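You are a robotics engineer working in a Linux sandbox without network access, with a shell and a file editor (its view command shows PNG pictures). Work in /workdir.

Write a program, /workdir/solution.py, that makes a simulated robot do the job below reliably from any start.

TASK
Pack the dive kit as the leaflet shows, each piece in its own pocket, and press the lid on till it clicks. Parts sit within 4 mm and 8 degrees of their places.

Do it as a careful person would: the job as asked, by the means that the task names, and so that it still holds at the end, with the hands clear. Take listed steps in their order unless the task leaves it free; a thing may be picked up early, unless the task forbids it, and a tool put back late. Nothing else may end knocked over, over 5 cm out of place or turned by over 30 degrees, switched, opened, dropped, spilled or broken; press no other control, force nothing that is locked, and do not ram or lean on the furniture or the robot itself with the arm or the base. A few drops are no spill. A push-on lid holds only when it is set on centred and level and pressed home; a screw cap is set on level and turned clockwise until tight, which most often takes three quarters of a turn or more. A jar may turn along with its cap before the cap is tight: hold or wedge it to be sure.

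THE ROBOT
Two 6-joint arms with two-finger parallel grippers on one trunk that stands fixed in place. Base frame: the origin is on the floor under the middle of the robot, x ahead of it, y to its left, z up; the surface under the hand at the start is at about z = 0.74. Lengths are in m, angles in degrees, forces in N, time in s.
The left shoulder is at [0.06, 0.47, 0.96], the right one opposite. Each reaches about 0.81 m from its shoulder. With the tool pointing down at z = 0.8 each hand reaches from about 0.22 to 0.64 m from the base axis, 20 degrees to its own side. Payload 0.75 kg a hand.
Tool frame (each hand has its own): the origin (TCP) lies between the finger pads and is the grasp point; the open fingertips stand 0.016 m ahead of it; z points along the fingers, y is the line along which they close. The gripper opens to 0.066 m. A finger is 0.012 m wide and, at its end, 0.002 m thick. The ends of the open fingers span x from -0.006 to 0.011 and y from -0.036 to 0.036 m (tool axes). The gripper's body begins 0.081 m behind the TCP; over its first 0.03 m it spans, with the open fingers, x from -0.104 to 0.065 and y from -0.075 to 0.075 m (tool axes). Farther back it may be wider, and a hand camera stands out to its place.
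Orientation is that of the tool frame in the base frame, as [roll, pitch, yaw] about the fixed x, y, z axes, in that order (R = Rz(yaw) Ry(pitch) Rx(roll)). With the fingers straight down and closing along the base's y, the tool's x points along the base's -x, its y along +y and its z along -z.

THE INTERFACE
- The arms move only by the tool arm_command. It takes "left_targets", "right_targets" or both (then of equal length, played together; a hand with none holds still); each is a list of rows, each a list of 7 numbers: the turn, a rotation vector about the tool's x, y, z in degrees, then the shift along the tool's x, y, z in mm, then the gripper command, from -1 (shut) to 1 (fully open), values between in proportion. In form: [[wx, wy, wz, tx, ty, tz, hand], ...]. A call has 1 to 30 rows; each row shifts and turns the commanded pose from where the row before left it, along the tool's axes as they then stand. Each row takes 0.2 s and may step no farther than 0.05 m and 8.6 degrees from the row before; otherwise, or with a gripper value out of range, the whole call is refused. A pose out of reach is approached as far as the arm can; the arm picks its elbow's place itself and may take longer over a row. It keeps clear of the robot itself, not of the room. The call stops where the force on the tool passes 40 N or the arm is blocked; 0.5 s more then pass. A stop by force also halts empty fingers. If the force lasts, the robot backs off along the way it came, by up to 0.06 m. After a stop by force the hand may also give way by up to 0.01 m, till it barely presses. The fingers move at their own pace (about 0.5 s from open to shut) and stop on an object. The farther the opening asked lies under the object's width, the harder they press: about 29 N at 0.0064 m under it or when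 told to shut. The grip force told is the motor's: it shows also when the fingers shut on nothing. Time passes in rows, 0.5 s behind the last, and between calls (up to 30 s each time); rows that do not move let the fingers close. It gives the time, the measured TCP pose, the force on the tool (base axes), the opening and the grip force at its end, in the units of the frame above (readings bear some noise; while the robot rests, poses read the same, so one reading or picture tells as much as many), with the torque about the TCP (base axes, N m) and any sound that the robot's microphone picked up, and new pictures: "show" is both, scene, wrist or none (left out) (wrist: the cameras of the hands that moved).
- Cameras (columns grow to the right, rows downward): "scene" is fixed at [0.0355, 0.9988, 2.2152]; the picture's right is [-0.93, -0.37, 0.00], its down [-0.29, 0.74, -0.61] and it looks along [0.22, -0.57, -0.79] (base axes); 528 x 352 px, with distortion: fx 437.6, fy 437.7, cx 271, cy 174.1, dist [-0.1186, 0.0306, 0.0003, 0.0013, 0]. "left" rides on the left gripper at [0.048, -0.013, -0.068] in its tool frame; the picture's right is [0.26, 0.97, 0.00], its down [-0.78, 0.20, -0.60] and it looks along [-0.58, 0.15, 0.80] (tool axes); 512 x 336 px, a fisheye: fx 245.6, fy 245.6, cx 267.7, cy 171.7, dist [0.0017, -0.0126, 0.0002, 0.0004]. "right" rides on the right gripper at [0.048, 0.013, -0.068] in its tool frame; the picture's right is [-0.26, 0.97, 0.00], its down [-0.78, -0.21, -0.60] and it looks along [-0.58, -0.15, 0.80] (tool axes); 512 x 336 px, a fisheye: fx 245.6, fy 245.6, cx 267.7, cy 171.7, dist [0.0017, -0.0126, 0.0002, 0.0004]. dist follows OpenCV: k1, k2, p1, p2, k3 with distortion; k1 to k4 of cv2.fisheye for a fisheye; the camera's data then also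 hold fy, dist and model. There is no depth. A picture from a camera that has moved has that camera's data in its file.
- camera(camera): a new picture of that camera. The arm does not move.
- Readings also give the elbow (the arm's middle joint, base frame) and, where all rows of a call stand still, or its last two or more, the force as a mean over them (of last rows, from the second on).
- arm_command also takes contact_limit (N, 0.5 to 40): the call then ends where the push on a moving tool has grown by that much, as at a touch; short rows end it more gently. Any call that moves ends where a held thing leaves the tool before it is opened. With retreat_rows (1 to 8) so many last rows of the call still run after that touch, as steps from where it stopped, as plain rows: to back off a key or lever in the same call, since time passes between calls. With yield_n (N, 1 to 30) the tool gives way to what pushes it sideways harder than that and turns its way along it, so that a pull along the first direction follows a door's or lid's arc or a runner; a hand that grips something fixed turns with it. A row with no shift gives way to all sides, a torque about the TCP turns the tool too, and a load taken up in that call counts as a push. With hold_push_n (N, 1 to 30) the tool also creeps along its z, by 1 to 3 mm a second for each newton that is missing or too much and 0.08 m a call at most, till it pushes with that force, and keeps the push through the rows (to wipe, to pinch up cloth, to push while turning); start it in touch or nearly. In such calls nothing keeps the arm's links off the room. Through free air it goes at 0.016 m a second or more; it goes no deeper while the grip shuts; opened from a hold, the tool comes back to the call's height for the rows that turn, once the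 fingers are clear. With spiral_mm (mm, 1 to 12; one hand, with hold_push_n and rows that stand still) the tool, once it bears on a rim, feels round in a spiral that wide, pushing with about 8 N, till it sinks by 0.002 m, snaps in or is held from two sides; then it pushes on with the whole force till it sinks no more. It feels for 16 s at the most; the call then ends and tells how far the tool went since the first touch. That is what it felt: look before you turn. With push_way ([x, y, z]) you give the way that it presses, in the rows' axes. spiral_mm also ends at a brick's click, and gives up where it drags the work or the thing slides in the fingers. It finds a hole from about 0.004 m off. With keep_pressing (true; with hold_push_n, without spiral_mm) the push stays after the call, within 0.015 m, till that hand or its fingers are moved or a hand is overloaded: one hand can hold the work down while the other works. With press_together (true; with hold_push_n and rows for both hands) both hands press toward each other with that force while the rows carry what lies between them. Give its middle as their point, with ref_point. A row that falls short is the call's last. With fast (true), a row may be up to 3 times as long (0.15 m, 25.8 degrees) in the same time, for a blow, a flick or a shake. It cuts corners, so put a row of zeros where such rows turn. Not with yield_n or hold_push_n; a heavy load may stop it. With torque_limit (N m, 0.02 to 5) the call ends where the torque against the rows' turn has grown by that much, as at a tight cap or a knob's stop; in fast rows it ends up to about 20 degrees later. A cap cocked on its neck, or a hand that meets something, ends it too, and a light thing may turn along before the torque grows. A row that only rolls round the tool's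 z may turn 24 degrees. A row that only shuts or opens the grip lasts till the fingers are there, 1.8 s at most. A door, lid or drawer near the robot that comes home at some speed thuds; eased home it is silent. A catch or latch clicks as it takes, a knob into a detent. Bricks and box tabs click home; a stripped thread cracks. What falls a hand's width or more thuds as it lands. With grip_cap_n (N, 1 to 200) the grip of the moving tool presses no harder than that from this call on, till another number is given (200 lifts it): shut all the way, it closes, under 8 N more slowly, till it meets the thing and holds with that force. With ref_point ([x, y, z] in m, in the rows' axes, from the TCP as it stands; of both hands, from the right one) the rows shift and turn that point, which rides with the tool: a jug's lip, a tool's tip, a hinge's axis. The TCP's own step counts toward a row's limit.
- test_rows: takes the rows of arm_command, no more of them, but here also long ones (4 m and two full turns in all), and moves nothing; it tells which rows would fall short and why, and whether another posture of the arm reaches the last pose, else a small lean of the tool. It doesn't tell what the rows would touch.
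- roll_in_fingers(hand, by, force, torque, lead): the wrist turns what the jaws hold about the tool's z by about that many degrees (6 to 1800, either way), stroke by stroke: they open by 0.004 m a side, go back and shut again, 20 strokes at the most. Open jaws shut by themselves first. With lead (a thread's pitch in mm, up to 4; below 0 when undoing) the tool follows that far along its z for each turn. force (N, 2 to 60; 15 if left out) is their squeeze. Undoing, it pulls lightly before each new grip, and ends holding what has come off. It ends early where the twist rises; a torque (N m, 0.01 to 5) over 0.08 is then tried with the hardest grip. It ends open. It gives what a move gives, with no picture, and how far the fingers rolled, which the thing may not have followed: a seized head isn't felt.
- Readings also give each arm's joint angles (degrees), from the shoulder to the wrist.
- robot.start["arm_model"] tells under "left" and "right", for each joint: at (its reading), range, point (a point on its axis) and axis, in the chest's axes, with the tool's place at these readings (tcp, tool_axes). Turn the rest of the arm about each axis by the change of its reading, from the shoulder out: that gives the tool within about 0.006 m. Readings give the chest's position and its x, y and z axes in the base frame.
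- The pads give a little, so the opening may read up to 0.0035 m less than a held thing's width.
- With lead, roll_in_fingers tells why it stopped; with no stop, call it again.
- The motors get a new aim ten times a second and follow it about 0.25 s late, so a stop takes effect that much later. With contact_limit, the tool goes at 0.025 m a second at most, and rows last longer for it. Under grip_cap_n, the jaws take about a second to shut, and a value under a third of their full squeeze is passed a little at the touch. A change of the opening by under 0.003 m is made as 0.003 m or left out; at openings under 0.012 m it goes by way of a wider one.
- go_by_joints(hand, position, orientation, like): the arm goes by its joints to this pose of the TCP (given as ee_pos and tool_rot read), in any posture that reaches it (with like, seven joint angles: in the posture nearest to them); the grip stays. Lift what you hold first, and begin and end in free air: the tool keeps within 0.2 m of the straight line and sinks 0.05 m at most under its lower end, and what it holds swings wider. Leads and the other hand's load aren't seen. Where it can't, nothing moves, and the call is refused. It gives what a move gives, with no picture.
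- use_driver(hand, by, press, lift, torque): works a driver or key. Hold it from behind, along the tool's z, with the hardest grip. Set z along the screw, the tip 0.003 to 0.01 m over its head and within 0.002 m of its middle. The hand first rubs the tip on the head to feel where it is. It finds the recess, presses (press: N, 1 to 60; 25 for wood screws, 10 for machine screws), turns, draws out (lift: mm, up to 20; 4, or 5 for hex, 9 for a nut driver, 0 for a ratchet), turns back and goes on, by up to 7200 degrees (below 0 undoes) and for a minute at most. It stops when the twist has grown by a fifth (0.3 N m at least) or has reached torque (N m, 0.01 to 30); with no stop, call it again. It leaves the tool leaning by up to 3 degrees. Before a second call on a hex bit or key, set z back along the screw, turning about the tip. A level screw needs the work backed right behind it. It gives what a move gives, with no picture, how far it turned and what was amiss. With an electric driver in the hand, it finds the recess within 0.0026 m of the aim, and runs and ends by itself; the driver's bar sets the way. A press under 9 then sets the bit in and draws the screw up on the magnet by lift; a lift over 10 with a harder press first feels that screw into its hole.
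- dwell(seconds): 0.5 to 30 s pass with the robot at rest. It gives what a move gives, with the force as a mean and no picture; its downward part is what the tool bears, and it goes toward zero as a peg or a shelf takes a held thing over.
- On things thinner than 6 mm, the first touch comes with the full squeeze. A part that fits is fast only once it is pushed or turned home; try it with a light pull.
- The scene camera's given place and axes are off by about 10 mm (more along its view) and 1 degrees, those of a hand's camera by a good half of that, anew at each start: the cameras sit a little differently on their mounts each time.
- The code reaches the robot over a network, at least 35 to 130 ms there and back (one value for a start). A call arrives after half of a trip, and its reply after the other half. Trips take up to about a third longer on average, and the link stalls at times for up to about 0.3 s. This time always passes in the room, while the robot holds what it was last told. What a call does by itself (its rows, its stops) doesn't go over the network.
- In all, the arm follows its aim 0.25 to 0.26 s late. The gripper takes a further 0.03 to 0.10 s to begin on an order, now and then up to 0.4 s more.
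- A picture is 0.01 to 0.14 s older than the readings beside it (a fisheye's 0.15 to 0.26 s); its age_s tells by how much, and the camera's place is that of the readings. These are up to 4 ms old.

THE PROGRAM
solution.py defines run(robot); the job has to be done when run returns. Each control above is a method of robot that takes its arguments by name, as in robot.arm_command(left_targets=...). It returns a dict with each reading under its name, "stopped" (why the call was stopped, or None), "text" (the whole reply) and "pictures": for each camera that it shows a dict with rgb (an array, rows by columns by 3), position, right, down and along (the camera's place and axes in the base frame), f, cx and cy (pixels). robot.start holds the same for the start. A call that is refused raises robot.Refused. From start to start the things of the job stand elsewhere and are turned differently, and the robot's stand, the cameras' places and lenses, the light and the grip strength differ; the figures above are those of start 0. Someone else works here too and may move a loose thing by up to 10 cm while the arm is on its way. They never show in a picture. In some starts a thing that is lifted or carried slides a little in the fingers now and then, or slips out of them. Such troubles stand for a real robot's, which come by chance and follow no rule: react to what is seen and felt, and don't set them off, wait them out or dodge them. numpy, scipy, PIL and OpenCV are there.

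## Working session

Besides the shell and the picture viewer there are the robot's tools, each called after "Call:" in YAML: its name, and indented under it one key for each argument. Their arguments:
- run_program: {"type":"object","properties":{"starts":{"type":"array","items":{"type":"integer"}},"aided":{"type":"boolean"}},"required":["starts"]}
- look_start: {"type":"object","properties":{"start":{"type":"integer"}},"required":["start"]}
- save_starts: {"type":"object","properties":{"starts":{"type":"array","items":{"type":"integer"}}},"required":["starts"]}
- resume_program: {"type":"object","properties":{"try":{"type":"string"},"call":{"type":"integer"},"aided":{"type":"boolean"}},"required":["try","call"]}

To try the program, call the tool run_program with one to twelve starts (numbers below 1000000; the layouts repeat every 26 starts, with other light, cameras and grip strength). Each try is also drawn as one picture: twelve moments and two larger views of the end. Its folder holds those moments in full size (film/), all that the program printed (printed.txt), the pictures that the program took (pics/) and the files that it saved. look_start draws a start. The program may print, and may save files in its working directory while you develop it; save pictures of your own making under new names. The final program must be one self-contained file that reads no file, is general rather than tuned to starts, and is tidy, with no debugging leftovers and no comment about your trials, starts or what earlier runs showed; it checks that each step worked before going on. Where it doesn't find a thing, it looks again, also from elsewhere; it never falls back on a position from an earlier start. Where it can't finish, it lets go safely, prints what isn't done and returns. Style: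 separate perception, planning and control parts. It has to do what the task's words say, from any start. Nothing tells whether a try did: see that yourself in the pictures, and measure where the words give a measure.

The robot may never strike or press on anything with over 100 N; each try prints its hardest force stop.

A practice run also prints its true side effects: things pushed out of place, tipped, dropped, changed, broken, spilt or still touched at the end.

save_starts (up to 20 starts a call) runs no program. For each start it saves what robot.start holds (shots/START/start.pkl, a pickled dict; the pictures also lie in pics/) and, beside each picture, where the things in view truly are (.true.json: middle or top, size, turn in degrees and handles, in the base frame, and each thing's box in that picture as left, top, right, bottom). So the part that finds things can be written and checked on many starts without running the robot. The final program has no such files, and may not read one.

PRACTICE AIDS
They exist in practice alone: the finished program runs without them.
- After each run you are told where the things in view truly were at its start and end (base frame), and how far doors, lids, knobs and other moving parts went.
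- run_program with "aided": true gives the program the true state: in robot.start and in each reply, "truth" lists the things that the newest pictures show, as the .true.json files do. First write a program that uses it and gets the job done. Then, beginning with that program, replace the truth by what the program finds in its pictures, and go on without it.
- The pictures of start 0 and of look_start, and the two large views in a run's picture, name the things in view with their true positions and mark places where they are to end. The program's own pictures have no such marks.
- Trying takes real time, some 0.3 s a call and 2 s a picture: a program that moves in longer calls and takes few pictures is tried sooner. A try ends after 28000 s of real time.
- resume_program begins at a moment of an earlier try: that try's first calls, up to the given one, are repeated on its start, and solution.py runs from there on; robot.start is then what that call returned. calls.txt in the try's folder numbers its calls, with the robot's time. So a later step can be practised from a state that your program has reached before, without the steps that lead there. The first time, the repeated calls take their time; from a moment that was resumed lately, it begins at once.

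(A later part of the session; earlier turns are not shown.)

View /workdir/view/a.png

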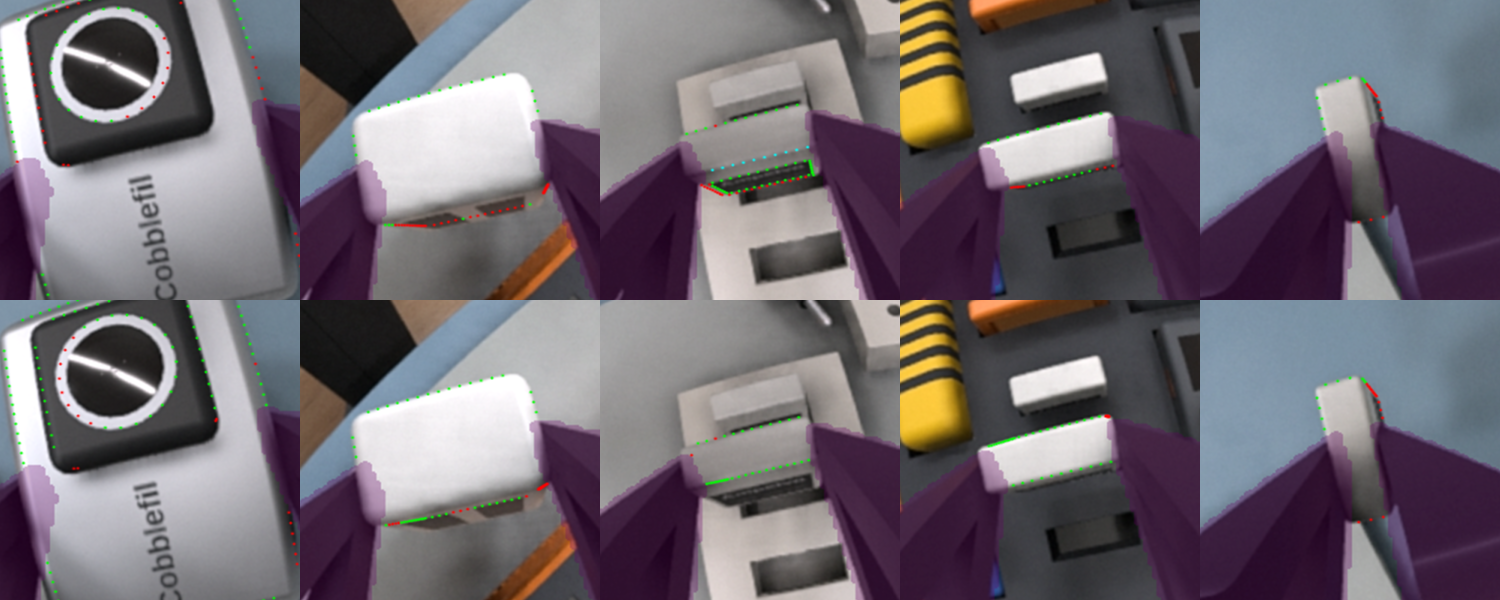

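```bash
cd /workdir; wc -l src/*.py; cat src/00_head.py src/10_geometry.py src/20_shapes.py src/22_gripper.py
```

```text
    15 src/00_head.py
   173 src/10_geometry.py
   197 src/20_shapes.py
    57 src/22_gripper.py
   228 src/24_things.py
   266 src/30_vision.py
    94 src/34_calibration.py
   301 src/36_parts.py
   122 src/40_motion.py
   267 src/44_grasping.py
   184 src/60_arm.py
   254 src/64_worker.py
   175 src/70_job.py
  2333 total
"""Pack the dive kit as the leaflet shows and press the lid on.

Lengths are in mm and angles in degrees; a pose is a 4 x 4 matrix. The file has
five parts: geometry, models of the things, perception, planning and control,
followed by the job itself.
"""
import itertools
from dataclasses import dataclass
from functools import cached_property

import cv2
import numpy as np
from scipy.optimize import least_squares
from scipy.spatial import ConvexHull
from scipy.spatial.transform import Rotation


# ======================================================================
# Geometry
# ======================================================================

X_AXIS, Y_AXIS, Z_AXIS = np.eye(3)


def norm(v):
    return np.linalg.norm(v, axis=-1)


def unit(v):
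    return v / (norm(v)[..., None] + 1e-12)


def dot(a, b):
    return (a * b).sum(-1)


def ramp(x, low, high):
    """0 at low, 1 at high and constant beyond."""
    return np.clip((x - low) / (high - low), 0.0, 1.0)


def wrap(angle):
    return (angle + 180.0) % 360.0 - 180.0


def pose(position=(0, 0, 0), turn=(0, 0, 0)):
    """Poses from positions and rotation vectors; both may be stacked."""
    position, turn = np.asarray(position, float), np.asarray(turn, float)
    stack = np.broadcast_shapes(position.shape, turn.shape)[:-1]
    rotation = Rotation.from_rotvec(turn.reshape(-1, 3), degrees=True).as_matrix()
    result = np.zeros(stack + (4, 4))
    result[..., :3, :3] = rotation.reshape(turn.shape[:-1] + (3, 3))
    result[..., :3, 3] = position
    result[..., 3, 3] = 1.0
    return result


def about(axis, angle):
    return pose(turn=np.multiply.outer(np.asarray(angle, float), axis))


def frame(x_axis, y_axis, position=(0, 0, 0)):
    result = pose(position)
    result[:3, :3] = np.column_stack([x_axis, y_axis, np.cross(x_axis, y_axis)])
    return result


def inverse(T):
    result = np.array(T)
    result[..., :3, :3] = np.swapaxes(T[..., :3, :3], -1, -2)
    result[..., :3, 3] = -np.einsum('...ji,...j->...i', T[..., :3, :3], T[..., :3, 3])
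    return result


def carry(T, points):
    """Points given in the frame T (or in each of a stack of frames), seen from outside."""
    moved = np.asarray(points, float) @ np.swapaxes(T[..., :3, :3], -1, -2)
    return moved + (T[:3, 3] if T.ndim == 2 else T[..., None, :3, 3])


def nudge(T, twist):
    """Shift by twist[:3] and turn about the pose's own origin by twist[3:], in outer axes."""
    twist = np.asarray(twist, float)
    result = pose(turn=twist[..., 3:]) @ T
    result[..., :3, 3] = T[..., :3, 3] + twist[..., :3]
    return result


def raised(T, height):
    return pose(np.multiply.outer(height, Z_AXIS)) @ T


def twist_between(start, end):
    """The twist that nudges start to end."""
    turn = end[..., :3, :3] @ np.swapaxes(start[..., :3, :3], -1, -2)
    vector = Rotation.from_matrix(turn.reshape(-1, 3, 3)).as_rotvec(degrees=True)
    return np.concatenate([end[..., :3, 3] - start[..., :3, 3],
                           vector.reshape(turn.shape[:-2] + (3,))], -1)


def gap(a, b):
    """Distance and angle between two poses."""
    twist = twist_between(a, b)
    return norm(twist[..., :3]), norm(twist[..., 3:])


def angle_between(a, b):
    return np.degrees(np.arccos(np.clip(dot(unit(a), unit(b)), -1.0, 1.0)))


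def heading(v):
    return np.degrees(np.arctan2(v[..., 1], v[..., 0]))


def spread(*sigmas, axes=np.eye(4)):
    """Information matrix of a twist whose errors along and about some axes are independent."""
    turn = np.kron(np.eye(2), axes[:3, :3])
    return turn / np.square(sigmas) @ turn.T


class Kinematics:
    """One arm: the ideal chain that the readings follow, and its calibrated true counterpart."""

    ELBOW = np.array([59.55, 0.0, 300.0])
    FOREARM, HAND = 300.0, 200.0
    LOWEST = np.array([-170.0, -60.0, 17.0, -125.0, 12.0, -170.0])
    HIGHEST = np.array([170.0, 68.5, 165.0, 125.0, 106.0, 170.0])

    def __init__(self, side):
        self.sign = 1.0 if side == 'right' else -1.0
        self.shoulder = np.array([60.0, -470.0 * self.sign, 960.0])
        self.axes = np.array([self.sign * Z_AXIS, Y_AXIS, Y_AXIS,
                              self.sign * Z_AXIS, Y_AXIS, self.sign * Z_AXIS])
        self.links = pose([self.shoulder, (0, 0, 0), self.ELBOW,
                           (0, 0, self.FOREARM), (0, 0, 0), (0, 0, 0)])
        self.offsets = np.zeros(6)
        self.stand = np.eye(4)
        self.flange = np.eye(4)

    def chain(self, joints):
        """Ideal frames of the six joints and of the tool."""
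        frames, current = [], np.eye(4)
        for index, (link, axis) in enumerate(zip(self.links, self.axes)):
            current = current @ link @ about(axis, joints[..., index])
            frames.append(current)
        return frames + [current @ pose((0, 0, self.HAND))]

    def ideal_tool(self, joints):
        return self.chain(joints)[-1]

    def ideal_joints(self, tool):
        """Elbow-up, wrist-down solution; NaN where the wrist is out of reach."""
        wrist = tool[..., :3, 3] - self.HAND * tool[..., :3, 2] - self.shoulder
        upper, crook = norm(self.ELBOW), np.arctan2(self.ELBOW[0], self.ELBOW[2])
        cosine = (dot(wrist, wrist) - upper ** 2 - self.FOREARM ** 2) / (2 * upper * self.FOREARM)
        bend = np.arccos(np.where(np.abs(cosine) <= 1.0, cosine, np.nan))
        waist = np.arctan2(wrist[..., 1], wrist[..., 0])
        lift = (np.arctan2(norm(wrist[..., :2]), wrist[..., 2])
                - np.arctan2(self.FOREARM * np.sin(bend), upper + self.FOREARM * np.cos(bend)))
        pitch = lift + bend
        out = np.stack([np.cos(waist), np.sin(waist), 0 * waist], -1)
        cos, sin = np.cos(pitch)[..., None], np.sin(pitch)[..., None]
        forearm = np.stack([cos * out - sin * Z_AXIS, np.cross(Z_AXIS, out),
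                            sin * out + cos * Z_AXIS], -2)
        hand = forearm @ tool[..., :3, :3]
        return np.degrees(np.stack([
            self.sign * waist, lift - crook, bend + crook,
            self.sign * np.arctan2(hand[..., 1, 2], hand[..., 0, 2]),
            np.arccos(np.clip(hand[..., 2, 2], -1.0, 1.0)),
            self.sign * np.arctan2(hand[..., 2, 1], -hand[..., 2, 0])], -1))

    def tool(self, joints):
        return self.stand @ self.ideal_tool(joints + self.offsets) @ self.flange

    def joints(self, tool):
        return self.ideal_joints(inverse(self.stand) @ tool @ inverse(self.flange)) - self.offsets

    def jacobian(self, joints):
        """Twist of the tool for one degree of each joint."""
        frames = self.chain(joints + self.offsets)
        axes = np.array([T[:3, :3] @ axis for T, axis in zip(frames, self.axes)])
        levers = frames[-1][:3, 3] - np.array([T[:3, 3] for T in frames[:-1]])
        return np.vstack([np.radians(np.cross(axes, levers)).T, axes.T])

    def margin(self, joints):
        """Degrees left to the nearest joint limit; negative where out of reach."""
        room = np.minimum(joints - self.LOWEST, self.HIGHEST - joints).min(-1)
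        return np.nan_to_num(room, nan=-99.0)


# ======================================================================
# Models: shapes
# ======================================================================

ANY, DARK, DIM, CLEAR, WHITE, SILVER, YELLOW, GREEN, BLUE, RED, PURPLE, ORANGE = range(12)
SAMPLE_STEP = 2.5


@dataclass
class Edges:
    """Points along a shape's edges, with the normals of the two faces that meet there."""
    point: np.ndarray
    tangent: np.ndarray
    left: np.ndarray
    right: np.ndarray
    inward: np.ndarray      # towards the tone of a painted edge; zero for the edge of a solid
    radius: np.ndarray
    tone: np.ndarray
    crisp: np.ndarray       # whether the edge also shows between two visible faces
    floor: np.ndarray       # a pocket's floor edge: its mouth as x, y, half sizes and height
    owner: np.ndarray       # index of the edge's solid in its shape; -1 for a painted edge

    @staticmethod
    def along(start, end, left, right, tone, radius=0.0, inward=(0, 0, 0), crisp=False,
              floor=(0, 0, 0, 0, 0), step=SAMPLE_STEP):
        length = norm(end - start)
        count = int(length / step + 0.5) or int(length > 0.3 * step)
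        share = (np.arange(count) + 0.5) / max(count, 1)
        shared = (unit(end - start), left, right, inward, radius, tone, crisp, floor, -1)
        return Edges(start + share[:, None] * (end - start),
                     *(np.repeat(np.array([value]), count, 0) for value in shared))

    @staticmethod
    def join(pieces):
        return Edges(*map(np.concatenate, zip(*(vars(piece).values() for piece in pieces))))

    def __getitem__(self, chosen):
        return Edges(*(values[chosen] for values in vars(self).values()))


class Solid:
    """A convex body: the hull of some corners, grown all round by a radius."""

    def __init__(self, corners, tone=ANY, radius=0.0):
        self.corners, self.tone, self.radius = np.array(corners, float), tone, radius
        self.hull = ConvexHull(self.corners)
        planes = self.hull.equations
        planes = planes[np.unique(planes.round(5) + 0.0, axis=0, return_index=True)[1]]
        self.normals, self.offsets = planes[:, :3], radius - planes[:, 3]
        self.low, self.high = self.corners.min(0) - radius, self.corners.max(0) + radius
        self.extent = norm(self.corners).max() + radius

    def edges(self, step=SAMPLE_STEP):
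        normals, pieces = self.hull.equations[:, :3], []
        for face, neighbours in enumerate(self.hull.neighbors):
            for opposite, other in enumerate(neighbours):
                fold = angle_between(normals[face], normals[other])
                if other > face and fold > 1.0:
                    start, end = self.corners[np.delete(self.hull.simplices[face], opposite)]
                    pieces.append(Edges.along(
                        start, end, normals[face], normals[other], self.tone, self.radius,
                        crisp=fold > 50 and self.radius < 1.3, step=step))
        return Edges.join(pieces)

    def blocks(self, eye, points, margin):
        """Whether the sight lines from eye to the points pass through the body grown by margin."""
        room = self.offsets + margin - self.normals @ eye
        rate = (points - eye) @ self.normals.T
        crossing = room / np.where(np.abs(rate) < 1e-9, 1e-9, rate)
        enter = np.where(rate < 0, crossing, 0.0).max(-1)
        leave = np.where(rate >= 0, crossing, 1.0).min(-1)
        return np.maximum(enter, 0.0) < np.minimum(leave, 1.0)

    def distance(self, points):
        """A lower bound of the distance from the body, negative inside."""
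        return (points @ self.normals.T - self.offsets).max(-1)


def rectangle(width, depth, x=0.0, y=0.0, corner=0.0):
    """Outline, anticlockwise, optionally with round corners."""
    arc = np.radians(np.linspace(0, 90, 5) if corner else [45.0])
    outline = []
    for quarter, (sx, sy) in enumerate([(1, 1), (-1, 1), (-1, -1), (1, -1)]):
        turn = arc + quarter * np.pi / 2
        centre = (x + sx * (width / 2 - corner), y + sy * (depth / 2 - corner))
        outline.append(centre + corner * np.column_stack([np.cos(turn), np.sin(turn)]))
    return np.vstack(outline)


def circle(diameter, x=0.0, y=0.0, sides=24):
    turn = np.arange(sides) * 2 * np.pi / sides
    return (x, y) + diameter / 2 * np.column_stack([np.cos(turn), np.sin(turn)])


def at_height(outline, z):
    return np.column_stack([outline, np.full(len(outline), float(z))])


def prism(outline, bottom, top, tone=ANY, radius=0.0):
    return Solid(np.vstack([at_height(outline, bottom + radius),
                            at_height(outline, top - radius)]), tone, radius)


def box(width, depth, bottom, top, tone=ANY, radius=0.0, x=0.0, y=0.0):
    return prism(rectangle(width - 2 * radius, depth - 2 * radius, x, y),
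                 bottom, top, tone, radius)


def cylinder(diameter, bottom, top, tone=ANY, radius=0.0, x=0.0, y=0.0, sides=24):
    return prism(circle(diameter - 2 * radius, x, y, sides), bottom, top, tone, radius)


def painted(outline, z, tone, face=np.eye(4), outside=False, floor=(0, 0, 0, 0, 0),
            step=SAMPLE_STEP):
    """Border of a patch at height z of the frame face; the tone lies inside or outside it."""
    corners, normal = carry(face, at_height(outline, z)), face[:3, 2]
    side = -1.0 if outside else 1.0
    return Edges.join([
        Edges.along(start, end, normal, normal, tone, floor=floor, step=step,
                    inward=side * unit(np.cross(normal, end - start)))
        for start, end in zip(corners, np.roll(corners, -1, 0))])


@dataclass
class Contour:
    """The edges of a shape that show from one side, in the shape's frame."""
    point: np.ndarray
    tangent: np.ndarray
    outward: np.ndarray     # across the edge and the sight line, away from the tone
    tone: np.ndarray
    certain: np.ndarray     # outlines and painted edges, as opposed to mere creases

    def __getitem__(self, chosen):
        return Contour(*(values[chosen] for values in vars(self).values()))


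class Shape:
    """Convex solids with painted patches."""

    def __init__(self, solids, patches=(), step=SAMPLE_STEP):
        self.solids = solids
        pieces = [solid.edges(step) for solid in solids]
        for index, piece in enumerate(pieces):
            piece.owner[:] = index
        self.edges = Edges.join(pieces + list(patches))
        self.low = np.min([solid.low for solid in solids], 0)
        self.high = np.max([solid.high for solid in solids], 0)
        self.size = self.high - self.low
        self.extent = max(solid.extent for solid in solids)

    @cached_property
    def balls(self):
        """Centres and radii of balls along the edges, which stand for the shape in collision checks."""
        centres = [np.vstack([solid.corners, solid.edges(12).point]) for solid in self.solids]
        radii = [np.full(len(some), solid.radius) for some, solid in zip(centres, self.solids)]
        return np.vstack(centres), np.concatenate(radii)

    def blocks(self, eye, points, margin):
        return np.any([solid.blocks(eye, points, margin)
                       for solid in self.solids if solid.tone != CLEAR], 0)

    def distance(self, points):
        return np.min([solid.distance(points) for solid in self.solids], 0)

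    def bottom(self, placed):
        """Height of the lowest point at a pose or a stack of poses."""
        return np.min([carry(placed, solid.corners)[..., 2].min(-1) - solid.radius
                       for solid in self.solids], 0)

    def contour(self, eye):
        edges = self.edges
        sight = unit(eye - edges.point)
        facing = np.stack([dot(edges.left, sight), dot(edges.right, sight)])
        paint = edges.inward.any(1)
        outline = ~paint & (facing[0] * facing[1] <= 0)
        front = (facing.min(0) > 0.15) & (paint | edges.crisp)
        edges, sight, outline, paint = (values[outline | front]
                                        for values in (edges, sight, outline, paint))
        across = unit(np.cross(edges.tangent, sight))
        middle = unit(edges.left + edges.right)
        outward = across * np.sign(dot(across, np.where(paint[:, None], -edges.inward, middle)))[:, None]
        point = edges.point + edges.radius[:, None] * np.where(outline[:, None], outward, middle)
        covered = np.zeros(len(point), bool)
        for index, solid in enumerate(self.solids):
            foreign = (edges.owner != index) & (solid.tone != CLEAR)
            covered |= foreign & solid.blocks(eye, point + outline[:, None] * 0.5 * outward, -0.15)
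            alike = foreign & outline & (edges.tone == solid.tone)
            if alike.any():
                outline &= ~(alike & solid.blocks(eye, point + outward - 200 * sight, 0.0))
        sunk = edges.floor[:, 2] > 0
        if sunk.any():
            mouth, start = edges.floor[sunk], point[sunk]
            top = start + sight[sunk] * ((mouth[:, 4] - start[:, 2]) / sight[sunk, 2])[:, None]
            covered[sunk] = (np.abs(top[:, :2] - mouth[:, :2]) > mouth[:, 2:4] - 1.5).any(1)
        return Contour(point, edges.tangent, outward, edges.tone, outline | paint)[~covered]


# ======================================================================
# Models: the gripper (tool frame)
# ======================================================================

FULL_OPENING = 66.0
TIP = np.array([2.3, 0.0, 16.0])        # midway between the fingertips


def finger_section(z, outer_z=None):
    """Corners of the finger on the +y side, shut, where its inner face is at height z."""
    corners = []
    for level, start, slope in ((z, -0.15, 0.084), (z if outer_z is None else outer_z, 0.75, 0.412)):
        back = TIP[2] - level
        corners += [(x, start + slope * back, level) for x in (-2.7 - 0.32 * back, 7.35 + 0.22 * back)]
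    return corners


def both_fingers(corners, opening):
    return [(np.array(corners) + (0, opening / 2, 0)) * (1, side, 1) for side in (1, -1)]


def fingertips(opening):
    """The straight ends of the fingers, whose outlines tell where the camera sits."""
    wedge = finger_section(TIP[2]) + finger_section(-32.0)
    shape = Shape([Solid(corners, DARK) for corners in both_fingers(wedge, opening)], step=1.2)
    shape.edges.crisp[:] = False
    shape.edges = shape.edges[shape.edges.point[:, 2] > -14]
    return shape


def whole_fingers(opening):
    """All of the fingers that the hand's camera can see."""
    wedge = finger_section(TIP[2]) + finger_section(-90.0, -37.0)
    ring = [(x, y, z) for x, z in circle(21, 17, -49.5, sides=12) for y in (18, 25.5)]
    root = [(x, y, z) for x in (-25, 18.5) for y, z in ((12, -54), (27, -51), (6, -85), (26, -85))]
    return Shape([Solid(corners) for piece in (wedge, ring, root)
                  for corners in both_fingers(piece, opening)], step=20)


def gripper_balls(opening):
    """Centres and radii of balls that stand for the hand in collision checks."""
    balls = []
    for z in (16, 12, 7, 1, -6, -15, -25, -37):
        corners = np.array(finger_section(z))
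        if z < 5:
            corners = np.vstack([corners, (corners[::2] + corners[1::2]) / 2])
        balls += [(*point, 0.05 * (TIP[2] - z)) for point in np.vstack(both_fingers(corners, opening))]
    roots = [(17, 22, -50), (-16, 19, -55), (0, 19, -68)]
    balls += [(*point, 17) for point in np.vstack(both_fingers(roots, opening))]
    balls += [(x, y, -85, 20) for x in (-12, 12) for y in (-64, -32, 0, 32, 64)]
    balls += [(x, y, z, 20) for x, z in ((-50, -100), (-90, -107), (-100, -122)) for y in (-14, 14)]
    balls += [(50, y, -84, 19) for y in (-13, 13)]
    balls += [(0, 0, z, 42) for z in (-125, -165, -205)]
    balls = np.array(balls, float)
    return balls[:, :3], balls[:, 3]
```

```bash
cd /workdir; cat src/24_things.py src/30_vision.py
```

```text
# ======================================================================
# Models: the case and the kit
# ======================================================================

TABLE_TOP = 740.0
BOARD_TOP = 748.0

# The case's frame lies on the foam: x to the right as in the leaflet, y away from the robot.
FOAM_TOP = 788.0
FOAM = rectangle(269.2, 179.6)


@dataclass(frozen=True)
class Pocket:
    x: float
    y: float
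    width: float
    length: float
    depth: float
    round: bool = False

    def holds(self, points):
        """Whether points, in the case's frame, lie over the pocket."""
        return (np.abs(points[..., :2] - (self.x, self.y)) < (self.width / 2 + 1, self.length / 2 + 1)).all(-1)

    def edges(self):
        if self.round:
            return [painted(circle(self.width, self.x, self.y), 0, DARK, outside=True, step=3)]
        outline = rectangle(self.width, self.length, self.x, self.y)
        mouth = (self.x, self.y, self.width / 2, self.length / 2, 0)
        rim = painted(outline, 0, DARK, outside=True, step=4)
        floor = painted(outline, -self.depth, DARK, outside=True, floor=mouth, step=6)
        return [rim, floor] if self.width > 20 else [rim]


POCKETS = {
    'housing': [Pocket(-88, 50, 82.7, 60.8, 22)],
    'camera': [Pocket(-4, 50, 67.7, 48.7, 14)],
    'charger': [Pocket(64, 50, 51.6, 45.6, 14)],
    'light': [Pocket(88, -14, 41.5, 41.5, 16, True)],
    'buckle': [Pocket(x, -66, 41.6, 27.7, 11) for x in (30, 90)],
    'float': [Pocket(-68, -66, 111.7, 30.1, 15)],
    'red filter': [Pocket(-115, -14, 11.4, 53.5, 28)],
    'purple filter': [Pocket(-87, -14, 11.4, 53.5, 28)],
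    'orange filter': [Pocket(-59, -14, 11.4, 53.5, 28)],
    'screw': [Pocket(118, y, 11, 11, 27, True) for y in (68, 30)],
    'battery': [Pocket(x, -14, 12.5, 33.5, 19) for x in (-22, 6, 34)],
}


CASE = Shape([box(286, 196, BOARD_TOP - FOAM_TOP, 0)])
CASE.edges = Edges.join([painted(FOAM, 0, DARK, step=6)] + [
    edges for pockets in POCKETS.values() for pocket in pockets for edges in pocket.edges()])

# The fixture that the case sits in and the furniture around it, in the case's frame.
TABLE = box(3000, 3000, -500, TABLE_TOP - FOAM_TOP)
BOARD = box(880, 330, TABLE_TOP - FOAM_TOP, BOARD_TOP - FOAM_TOP, x=50, y=-18)
CRADLE = box(304, 214, BOARD_TOP - FOAM_TOP, -24)
RACK = box(210, 70, BOARD_TOP - FOAM_TOP, -24, x=293, y=-10)
SCREW_BLOCK = box(80, 34, BOARD_TOP - FOAM_TOP, -18, x=435, y=-74)
SIDE_WALL = box(400, 3000, -500, 1000, x=870)
SLOTS = ([Pocket(x, -10, 13, 55, 12) for x in (210, 240, 270)]
         + [Pocket(x, -10, 14, 35, 12) for x in (315, 345, 375)])
TABLE_SPAN = np.array([(-470.0, -215.0), (660.0, 360.0)])

# The leaflet's stand, from the middle of its foot, and the room left for it until it is found.
LEAFLET = Shape([Solid([(x, y, z) for x in (-210, 210) for y, z in ((-2.8, 0), (150, 265), (195, 0))])])
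LEAFLET.edges = painted(rectangle(420, 300, 0, 150), 0, WHITE, pose((0, 0, 5), (60, 0, 0)), step=10)
LEAFLET_ROOM = Solid([(x, y, z) for x in (-260, 330)
                      for y, z in ((135, -48), (285, 220), (520, 220), (520, -48))])


@dataclass(frozen=True)
class Grip:
    """A block of a part whose two faces across an axis the fingers may take."""
    low: tuple
    high: tuple
    axis: int
    cost: float = 0.0

    @property
    def middle(self):
        return np.mean([self.low, self.high], 0)

    @property
    def width(self):
        return self.high[self.axis] - self.low[self.axis]


UPRIGHT, UPSIDE_DOWN = np.eye(4), about(X_AXIS, 180)
ON_SIDE = [about(X_AXIS, 90), about(X_AXIS, -90)]
ON_END = [about(Y_AXIS, 90), about(Y_AXIS, -90)]
ROUND = 24


@dataclass(eq=False)
class Kind:
    """A kind of part. Its frame lies in its middle, with z up as it sits in its pocket."""
    name: str
    tone: int
    shape: Shape
    grips: list
    folds: int              # it looks the same after this fraction of a turn about its z
    rests: list             # ways to lie on a flat top, the usual ones first
    usual_rests: int = 1
    turn: float = 0.0       # about z, from the case's frame to the packed part's
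    lead: float = 0.0       # length of a thin end that enters the pocket ahead of the snug part
    probes: tuple = (12,)   # heights over a top at which it tells best from the shadows there
    weight: float = 0.0     # in N, where it is enough to bend the arm

    @property
    def twins(self):
        return about(Z_AXIS, np.arange(self.folds) * 360 / self.folds)

    def nearest_up(self, placed):
        """Of the part's axes that point up in some rest, the steepest at a pose."""
        ups = np.array([rest[2, :3] for rest in self.rests]) @ np.swapaxes(self.twins[:, :3, :3], 1, 2)
        ups = ups.reshape(-1, 3) @ placed[:3, :3].T
        return ups[ups[:, 2].argmax()]


def housing():
    latch = painted(rectangle(21.8, 21.4, 0, -5.4), 40.2, DARK, frame(-Y_AXIS, Z_AXIS))
    ring = painted(circle(23.4, 15.2), 19.7, DARK, outside=True)
    shape = Shape([box(80.4, 58.3, -20, 11, SILVER, 5.7), box(33.5, 33.5, 6, 19.7, DARK, 4.2, 15.2)],
                  [ring, latch])
    grips = [Grip((-37, -29, -17), (37, 29, 9), 1), Grip((-37, -26, -20), (-6, 26, 11), 2, 2)]
    return Kind('housing', SILVER, shape, grips, 1, [UPRIGHT, *ON_END, *ON_SIDE, UPSIDE_DOWN],
                probes=(36, 20))


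def action_camera():
    rings = [painted(circle(23.4, 15, -4.1), 15.8, DARK, outside=True),
             painted(circle(18.4, 15, -4.1), 15.8, DARK)]
    shape = Shape([box(65.7, 45.7, -15.5, 9.6, DARK, 3.5), box(26.7, 26.7, 7, 15.8, DARK, 2.2, 15, -4.1)],
                  rings)
    grips = [Grip((-31, -23, -14), (31, 23, 8), 1), Grip((-31, -21, -15.5), (-3, 21, 9.5), 2, 2)]
    return Kind('camera', DARK, shape, grips, 1, [UPRIGHT, *ON_END, *ON_SIDE, UPSIDE_DOWN], probes=(20,))


def charger():
    slots = [painted(rectangle(33.6, 11.6, 0, y), 14, DARK) for y in (9, -9)]
    grips = [Grip((-23, -22, -12), (23, 22, 12), 1), Grip((-25, -20, -12), (25, 20, 12), 0)]
    return Kind('charger', WHITE, Shape([box(50, 44, -14, 14, WHITE, 4.1)], slots), grips, 2,
                [UPRIGHT, ON_SIDE[0], ON_END[0], UPSIDE_DOWN], probes=(22,))


def dive_light():
    shape = Shape([cylinder(39.6, -15, 14.3, GREEN, 1.5, sides=32)],
                  [painted(circle(32.4, sides=32), 15, GREEN, outside=True)])
    return Kind('light', GREEN, shape, [Grip((-4, -20, -14), (4, 20, 13.5), 1)], ROUND,
                [UPRIGHT, ON_SIDE[0], UPSIDE_DOWN])


def buckle():
    prongs = [box(15.2, 2.9, -1.5, 12.6, BLUE, 0.8, 0, y) for y in (-6.35, 0, 6.35)]
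    grips = [Grip((-7.5, -7.8, -1), (7.5, 7.8, 12.6), 1), Grip((-7.6, -7.8, -1), (7.6, 7.8, 12.6), 0, 0.5),
             Grip((-19, -13, -13), (19, 13, -0.5), 1), Grip((-20, -12, -13), (20, 12, -0.5), 0)]
    return Kind('buckle', BLUE, Shape([box(39.6, 25.6, -13, -0.4, BLUE, 1.9), *prongs]), grips, 2,
                [UPRIGHT, ON_SIDE[0], ON_END[0], UPSIDE_DOWN])


def dive_float():
    bands = Edges.join([painted(rectangle(4.5, 14, x), 14, DARK, about(X_AXIS, roll))
                        for x in (-30, 30) for roll in range(0, 360, 90)])
    shape = Shape([box(109.5, 27.5, -14, 14, YELLOW, 6.6)], [bands[np.abs(bands.tangent[:, 0]) < 0.5]])
    return Kind('float', YELLOW, shape, [Grip((-50, -14, -11), (50, 14, 11), 1)], 2, [UPRIGHT])


def colour_filter(name, tone):
    grips = [Grip((-25, -5, -21), (25, 5, 21), 1), Grip((-26, -5, -21), (26, 5, 21), 0, 1)]
    return Kind(name, tone, Shape([box(51.5, 9.7, -22, 22, tone, 2.1)]), grips, 2,
                [UPRIGHT, ON_SIDE[0], ON_END[0]], turn=90)


def knob_screw():
    shape = Shape([cylinder(25.2, 9.8, 22.5, DARK, 2.3), cylinder(9.5, -6, 10.3, DARK, 0.3, sides=16),
                   cylinder(4.5, -22, -5.5, ANY, 0.3, sides=12)], step=2)
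    return Kind('screw', DARK, shape, [Grip((-5, -12.5, 9.8), (5, 12.5, 22.5), 1)], ROUND,
                [ON_SIDE[0], UPSIDE_DOWN, about(X_AXIS, 72)], usual_rests=3, lead=16)


def battery():
    labels = [painted(rectangle(26.6, 19.4, 0, -3.9), 5.45, DARK, frame(way * X_AXIS, Z_AXIS))
              for way in (1, -1)]
    grips = [Grip((-15.5, -5.5, -16.5), (15.5, 5.5, 16.5), 1),
             Grip((-16, -5.5, -16.5), (16, 5.5, 16.5), 0, 1)]
    return Kind('battery', WHITE, Shape([box(31.8, 10.9, -17, 16.9, WHITE, 1.2)], labels), grips, 2,
                [UPRIGHT, ON_SIDE[0], ON_END[0], UPSIDE_DOWN], usual_rests=3, turn=90, probes=(12, 30))


LID_PLATE = 7.5                 # the top of the lid's plate, in the lid's frame
LID_SEAT = pose((0, 0, 25))     # the lid as it lies on the case, before it is pressed home


def clear_lid():
    handle = [box(95.3, 15.6, 20, 31, DARK, 2.3)] + [box(11.6, 15.6, 3, 22, DARK, 2.3, x) for x in (-42, 42)]
    gasket = ([box(250, 1.8, -30.5, -25.2, DIM, 0.85, 0, y) for y in (98, -98)]
              + [box(1.8, 160, -30.5, -25.2, DIM, 0.85, x) for x in (143, -143)])
    shape = Shape([*handle, *gasket, box(286, 196, -31, LID_PLATE, CLEAR)])
    edges = shape.edges
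    edges.crisp[:] = False
    sparse = np.arange(len(edges.point)) % 3 == 0
    shape.edges = edges[((edges.tone == DARK) & (edges.point[:, 2] > 8)) | ((edges.tone == DIM) & sparse)]
    return Kind('lid', DARK, shape, [Grip((-34, -7.8, 20), (34, 7.8, 31), 1)], 2, [UPRIGHT],
                probes=(58,), weight=4.5)


# The kit in the leaflet's order.
KIT = [housing(), action_camera(), charger(), dive_light(), buckle(), dive_float(),
       colour_filter('red filter', RED), colour_filter('purple filter', PURPLE),
       colour_filter('orange filter', ORANGE), battery(), knob_screw()]
LID = clear_lid()


def seat_in(pocket, kind):
    """The pose of a packed part in the case's frame."""
    return pose((pocket.x, pocket.y, -pocket.depth - kind.shape.low[2]), (0, 0, kind.turn))


@dataclass(eq=False)
class Part:
    kind: Kind
    pose: np.ndarray
    packed: bool = False
    quality: float = 1.0    # of the last fit to a picture


# ======================================================================
# Perception: pictures and the fitting of shapes to their edges
# ======================================================================

HUES = {YELLOW: (48, 16), GREEN: (148, 28), BLUE: (220, 18), RED: (357, 12),
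        PURPLE: (280, 28), ORANGE: (27, 12)}


def tone_match(colour, tone):
    """How well colours, relative to the grey of the work board, fit a tone: 0 to 1."""
    high, low = colour.max(-1), colour.min(-1)
    saturation = (high - low) / (high + 0.08)
    if tone == DARK:
        return ramp(high, 0.72, 0.5) * ramp(high - low, 0.3, 0.18)
    if tone == WHITE:
        return ramp(low, 0.5, 0.85) * ramp(saturation, 0.26, 0.16)
    if tone == SILVER:
        return ramp(low, 0.35, 0.6) * ramp(saturation, 0.3, 0.2)
    if tone not in HUES:
        return np.full(high.shape, 0.5)
    red, green, blue = np.moveaxis(colour, -1, 0)
    hue = np.degrees(np.arctan2(np.sqrt(3) * (green - blue), 2 * red - green - blue))
    centre, width = HUES[tone]
    vivid = ramp(saturation, 0.42, 0.55) if tone == BLUE else ramp(saturation, 0.25, 0.45)
    return ramp(np.abs(wrap(hue - centre)), 1.4 * width, 0.8 * width) * vivid


def tones_match(colour, tones):
    """tone_match with one tone for each row of colours."""
    result = np.empty(colour.shape[:-1])
    for tone in np.unique(tones):
        result[tones == tone] = tone_match(colour[tones == tone], tone)
    return result


class Lens:
    """A hand camera's fisheye projection."""

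    def __init__(self, picture):
        self.focal = np.array([picture['f'], picture['fy']])
        self.centre = np.array([picture['cx'], picture['cy']])
        self.distortion = np.array(picture['dist'])
        height, width = picture['rgb'].shape[:2]
        self.size = np.array([width, height])
        self.grid = self.rays(np.dstack(np.meshgrid(np.arange(width), np.arange(height))))
        lit = (picture['rgb'].max(2) > 8).astype(np.uint8)
        radius = norm(self.grid[..., :2])
        rim = np.quantile(radius[lit > 0], 0.997)
        self.field = cv2.erode((radius < rim).astype(np.uint8), np.ones((7, 7)), borderValue=0) > 0

    def stretch(self, angle):
        return 1 + np.polyval(np.append(self.distortion[::-1], 0), angle * angle)

    def pixels(self, points):
        side = norm(points[..., :2]) + 1e-9
        angle = np.arctan2(side, points[..., 2])
        scale = angle * self.stretch(angle) / side
        return self.centre + self.focal * points[..., :2] * scale[..., None]

    def rays(self, pixels):
        flat = (pixels - self.centre) / self.focal
        bent = angle = norm(flat) + 1e-9
        for _ in range(6):
            angle = bent / self.stretch(angle)
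        return np.concatenate([flat * (np.sin(angle) / bent)[..., None],
                               np.cos(angle)[..., None]], -1)

    def within(self, pixels, mask):
        column, row = np.moveaxis(np.clip(pixels.round().astype(int), 0, self.size - 1), -1, 0)
        return mask[row, column]

    def cover(self, shape, placed, margin):
        """The pixels that a shape, at a pose in the camera's frame, covers."""
        covered = np.zeros(self.size[::-1], np.uint8)
        into_shape = inverse(placed)
        far = carry(into_shape, self.grid[1::3, 1::3].reshape(-1, 3) * 1000.0)
        coarse = shape.blocks(into_shape[:3, 3], far, 0.0).reshape(self.grid[1::3, 1::3].shape[:2])
        coarse = np.kron(coarse, np.ones((3, 3), np.uint8))[:self.size[1], :self.size[0]]
        covered[:coarse.shape[0], :coarse.shape[1]] = coarse
        return cv2.dilate(covered, cv2.getStructuringElement(cv2.MORPH_ELLIPSE, (2 * margin + 1,) * 2)) > 0


class View:
    """One picture with the camera's pose, the joint readings and the usable pixels."""

    def __init__(self, rgb, lens, camera, clear, joints=None):
        self.lens, self.camera, self.joints = lens, camera, joints
        self.clear = clear
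        self.colour = rgb / self.neutral_grey(rgb)

    def neutral_grey(self, rgb):
        """The commonest pale, unsaturated colour, as a reference for exposure and colour cast."""
        colours = rgb[::3, ::3][self.clear[::3, ::3]].astype(np.float32)
        high = colours.max(1)
        pale = (high - colours.min(1) < 0.17 * high) & (high > 0.6 * np.quantile(high, 0.8))
        return np.median(colours[pale] if pale.sum() > 300 else colours, 0) + 1.0

    def pixels(self, points):
        return self.lens.pixels(carry(inverse(self.camera), points))

    def usable(self, pixels):
        return self.lens.within(pixels, self.clear)

    def sample(self, pixels, image=None):
        flat = pixels.astype(np.float32).reshape(-1, 2)
        grid = np.resize(flat, (len(flat) // 1000 + 1, 1000, 2))
        values = cv2.remap(self.colour if image is None else image, grid, None, cv2.INTER_LINEAR)
        return values.reshape(1000 * len(grid), -1)[:len(flat)].reshape(pixels.shape[:-1] + (-1,))

    @cached_property
    def background(self):
        """How pale the surroundings of each pixel are."""
        pale = np.where(self.clear, self.colour.min(2), 1.0)
        return cv2.medianBlur(np.clip(128 * pale, 0, 255).astype(np.uint8), 81) / np.float32(128)


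def hidden(view, points, others, margin=0.0):
    """Which points the others, pairs of a body and its pose, hide from the camera."""
    eye = view.camera[:3, 3]
    result = np.zeros(len(points), bool)
    for body, placed in others:
        near = norm(np.cross(unit(points - eye), placed[:3, 3] - eye)) < body.extent + 2
        if near.any():
            into_body = inverse(placed)
            result[near] |= body.blocks(carry(into_body, eye), carry(into_body, points[near]), margin)
    return result


@dataclass
class Matches:
    """Contour points, each with the plane through the camera in which its edge was seen."""
    point: np.ndarray
    plane: np.ndarray
    weight: np.ndarray
    worth: np.ndarray       # what each point counts for the fit's quality
    expected: float         # the worth of all points that ought to show
    whole: float            # and of all that would with nothing in the way

    def residuals(self, view, placed):
        """Distances from the seen edges in pixels, and their change with a nudge of the pose."""
        points = carry(placed, self.point)
        sight = points - view.camera[:3, 3]
        slope = self.plane @ view.camera[:3, :3].T * (view.lens.focal[0] / norm(sight))[:, None]
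        turning = np.radians(np.cross(points - placed[:3, 3], slope))
        return dot(sight, slope), np.hstack([slope, turning])


def match_edges(view, shape, placed, reach, others=()):
    """Look for each contour point's edge within reach pixels across it."""
    eye = carry(inverse(placed), view.camera[:3, 3])
    contour = shape.contour(eye)
    points = carry(placed, contour.point)
    length = norm(np.cross(contour.tangent, unit(contour.point - eye)))
    whole = length[contour.certain].sum()
    shown = view.usable(view.pixels(points)) & ~hidden(view, points, others) & (contour.certain | (reach <= 3))
    contour, length = contour[shown], length[shown]
    if not shown.any():
        return Matches(contour.point, contour.point, length, length, 0.0, whole)
    seen_from = inverse(view.camera) @ placed
    points = carry(seen_from, contour.point)
    pixel_size = norm(points)[:, None] / view.lens.focal[0]
    outward = contour.outward @ seen_from[:3, :3].T * pixel_size
    tangent = contour.tangent @ seen_from[:3, :3].T * pixel_size
    centre = view.lens.pixels(points)
    across = view.lens.pixels(points + outward) - centre
    along = unit(view.lens.pixels(points + tangent) - centre)
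    steps = np.arange(-reach - 1.5, reach + 1.51, 0.5)
    line = centre[:, None] + across[:, None] * steps[:, None]
    profile = view.sample(line[:, :, None] + along[:, None, None] * np.arange(-1, 2)[:, None]).mean(2)
    contrast = norm(profile[:, 2:] - profile[:, :-2])
    peak, before, after = contrast[:, 2:-2], contrast[:, 1:-3], contrast[:, 3:-1]
    fitting = tones_match(profile, contour.tone)
    toned = fitting[:, :-6] * (1 - 0.6 * fitting[:, 6:])
    toned[~contour.certain | (contour.tone == ANY)] = 0.5
    dim = contour.tone == DIM
    toned[dim] = ramp((profile[dim, 5:-1] - profile[dim, 1:-5]).mean(-1), 0.0, 0.1) - 0.1
    strength = ramp(peak, 0.02, 0.2) ** 0.5 * (0.1 + toned) * ((peak >= before) & (peak > after))
    strength *= view.usable(line[:, 3:-3])
    best = (strength * np.exp(-(steps[3:-3] / reach) ** 2)).argmax(1)
    peak, before, after, strength = (values[np.arange(len(best)), best]
                                     for values in (peak, before, after, strength))
    offset = steps[3:-3][best] + 0.25 * (before - after) / np.minimum(before - 2 * peak + after, -1e-6)
    plane = unit(np.cross(tangent, points + outward * offset[:, None]))
    found = strength > 0.1
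    weight = ramp(strength, 0.0, 0.5) * np.where(contour.certain, 1.0, 0.4) * length
    worth = ramp(strength, 0.1, 0.25) * contour.certain * length
    return Matches(contour.point[found], plane[found], weight[found], worth[found],
                   length[contour.certain].sum(), whole)


@dataclass
class Fit:
    pose: np.ndarray
    information: np.ndarray     # what the pictures alone tell about a nudge of the pose
    quality: float              # share of the visible contour that lies on fitting edges
    shown: float                # share of the contour that is visible


LOOSE = spread(15, 15, 15, 15, 15, 15)


def adjust(matches, placed, reach, prior, anchor):
    """The pose that best suits pairs of matches and their view; stray edges count ever less."""
    weight = np.concatenate([match.weight for match, _ in matches])
    for scale in (0.6 * reach, 0.4 * reach, 0.25 * reach):
        residual, slope = map(np.concatenate, zip(*(
            match.residuals(view, placed) for match, view in matches)))
        trusted = slope.T * (weight / (1 + (residual / scale) ** 2))
        information = trusted @ slope
        step = -np.linalg.solve(information + prior,
                                trusted @ residual + prior @ twist_between(anchor, placed))
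        placed = nudge(placed, step)
    close = ramp(np.abs(residual + slope @ step), 1.3, 0.7)
    agreeing = close @ np.concatenate([match.worth for match, _ in matches])
    expected, whole = np.sum([(match.expected, match.whole) for match, _ in matches], 0)
    return Fit(placed, information, agreeing / (expected + 3.0), expected / (whole + 1e-9))


def fit_shape(shape, guess, views, reaches=(8, 5, 3, 2, 2), prior=LOOSE, others=(), anchor=None):
    """Move a shape until its contours lie on the edges in the views; prior ties it to anchor."""
    placed, anchor = guess, guess if anchor is None else anchor
    for reach in reaches:
        matches = [(match_edges(view, shape, placed, reach, others), view) for view in views]
        fit = adjust(matches, placed, reach, prior, anchor)
        placed = fit.pose
    return fit


def score_poses(shape, candidates, shifts, views, width, others=()):
    """Share of the contour that has a fitting edge within width mm, for each pose and shift."""
    agreeing, expected = np.zeros((2, len(candidates), len(shifts)))
    for view, (index, placed) in itertools.product(views, enumerate(candidates)):
        contour = shape.contour(carry(inverse(placed), view.camera[:3, 3]))
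        contour = contour[contour.certain]
        contour = contour[::len(contour.point) // 70 + 1]
        if not len(contour.point):
            continue
        points = carry(placed, contour.point)[:, None] + shifts
        across = (contour.outward @ placed[:3, :3].T * width)[:, None]
        pixels = view.pixels(np.stack([points - across, points + across], 1))
        seen = view.usable(pixels).all(1) & ~hidden(view, points[:, len(shifts) // 2], others)[:, None]
        colour = view.sample(pixels)
        fitting = tones_match(colour, contour.tone)
        edge = ramp(norm(colour[:, 0] - colour[:, 1]), 0.05, 0.35)
        agreeing[index] += (seen * edge * fitting[:, 0] * (1 - 0.5 * fitting[:, 1])).sum(0)
        expected[index] += seen.sum(0)
    return agreeing / (expected + 12.0)


def level_shifts(reach, step):
    steps = np.arange(-int(reach / step), int(reach / step) + 1) * step
    return at_height(np.dstack(np.meshgrid(steps, steps)).reshape(-1, 2), 0)


def best_guesses(shape, candidates, shifts, views, width, count, others=()):
    """The most promising of the shifted candidates that are not alike, as pairs of score and pose."""
    scores = score_poses(shape, candidates, shifts, views, width, others)
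    guesses, scores = pose(shifts[scores.argmax(1)]) @ np.array(candidates), scores.max(1)
    chosen = []
    while len(chosen) < count and scores.max() >= 0:
        chosen.append((scores.max(), guesses[scores.argmax()]))
        distances, angles = gap(chosen[-1][1], guesses)
        scores[(distances < 2 * width) & (angles < 10)] = -1.0
    return chosen
```

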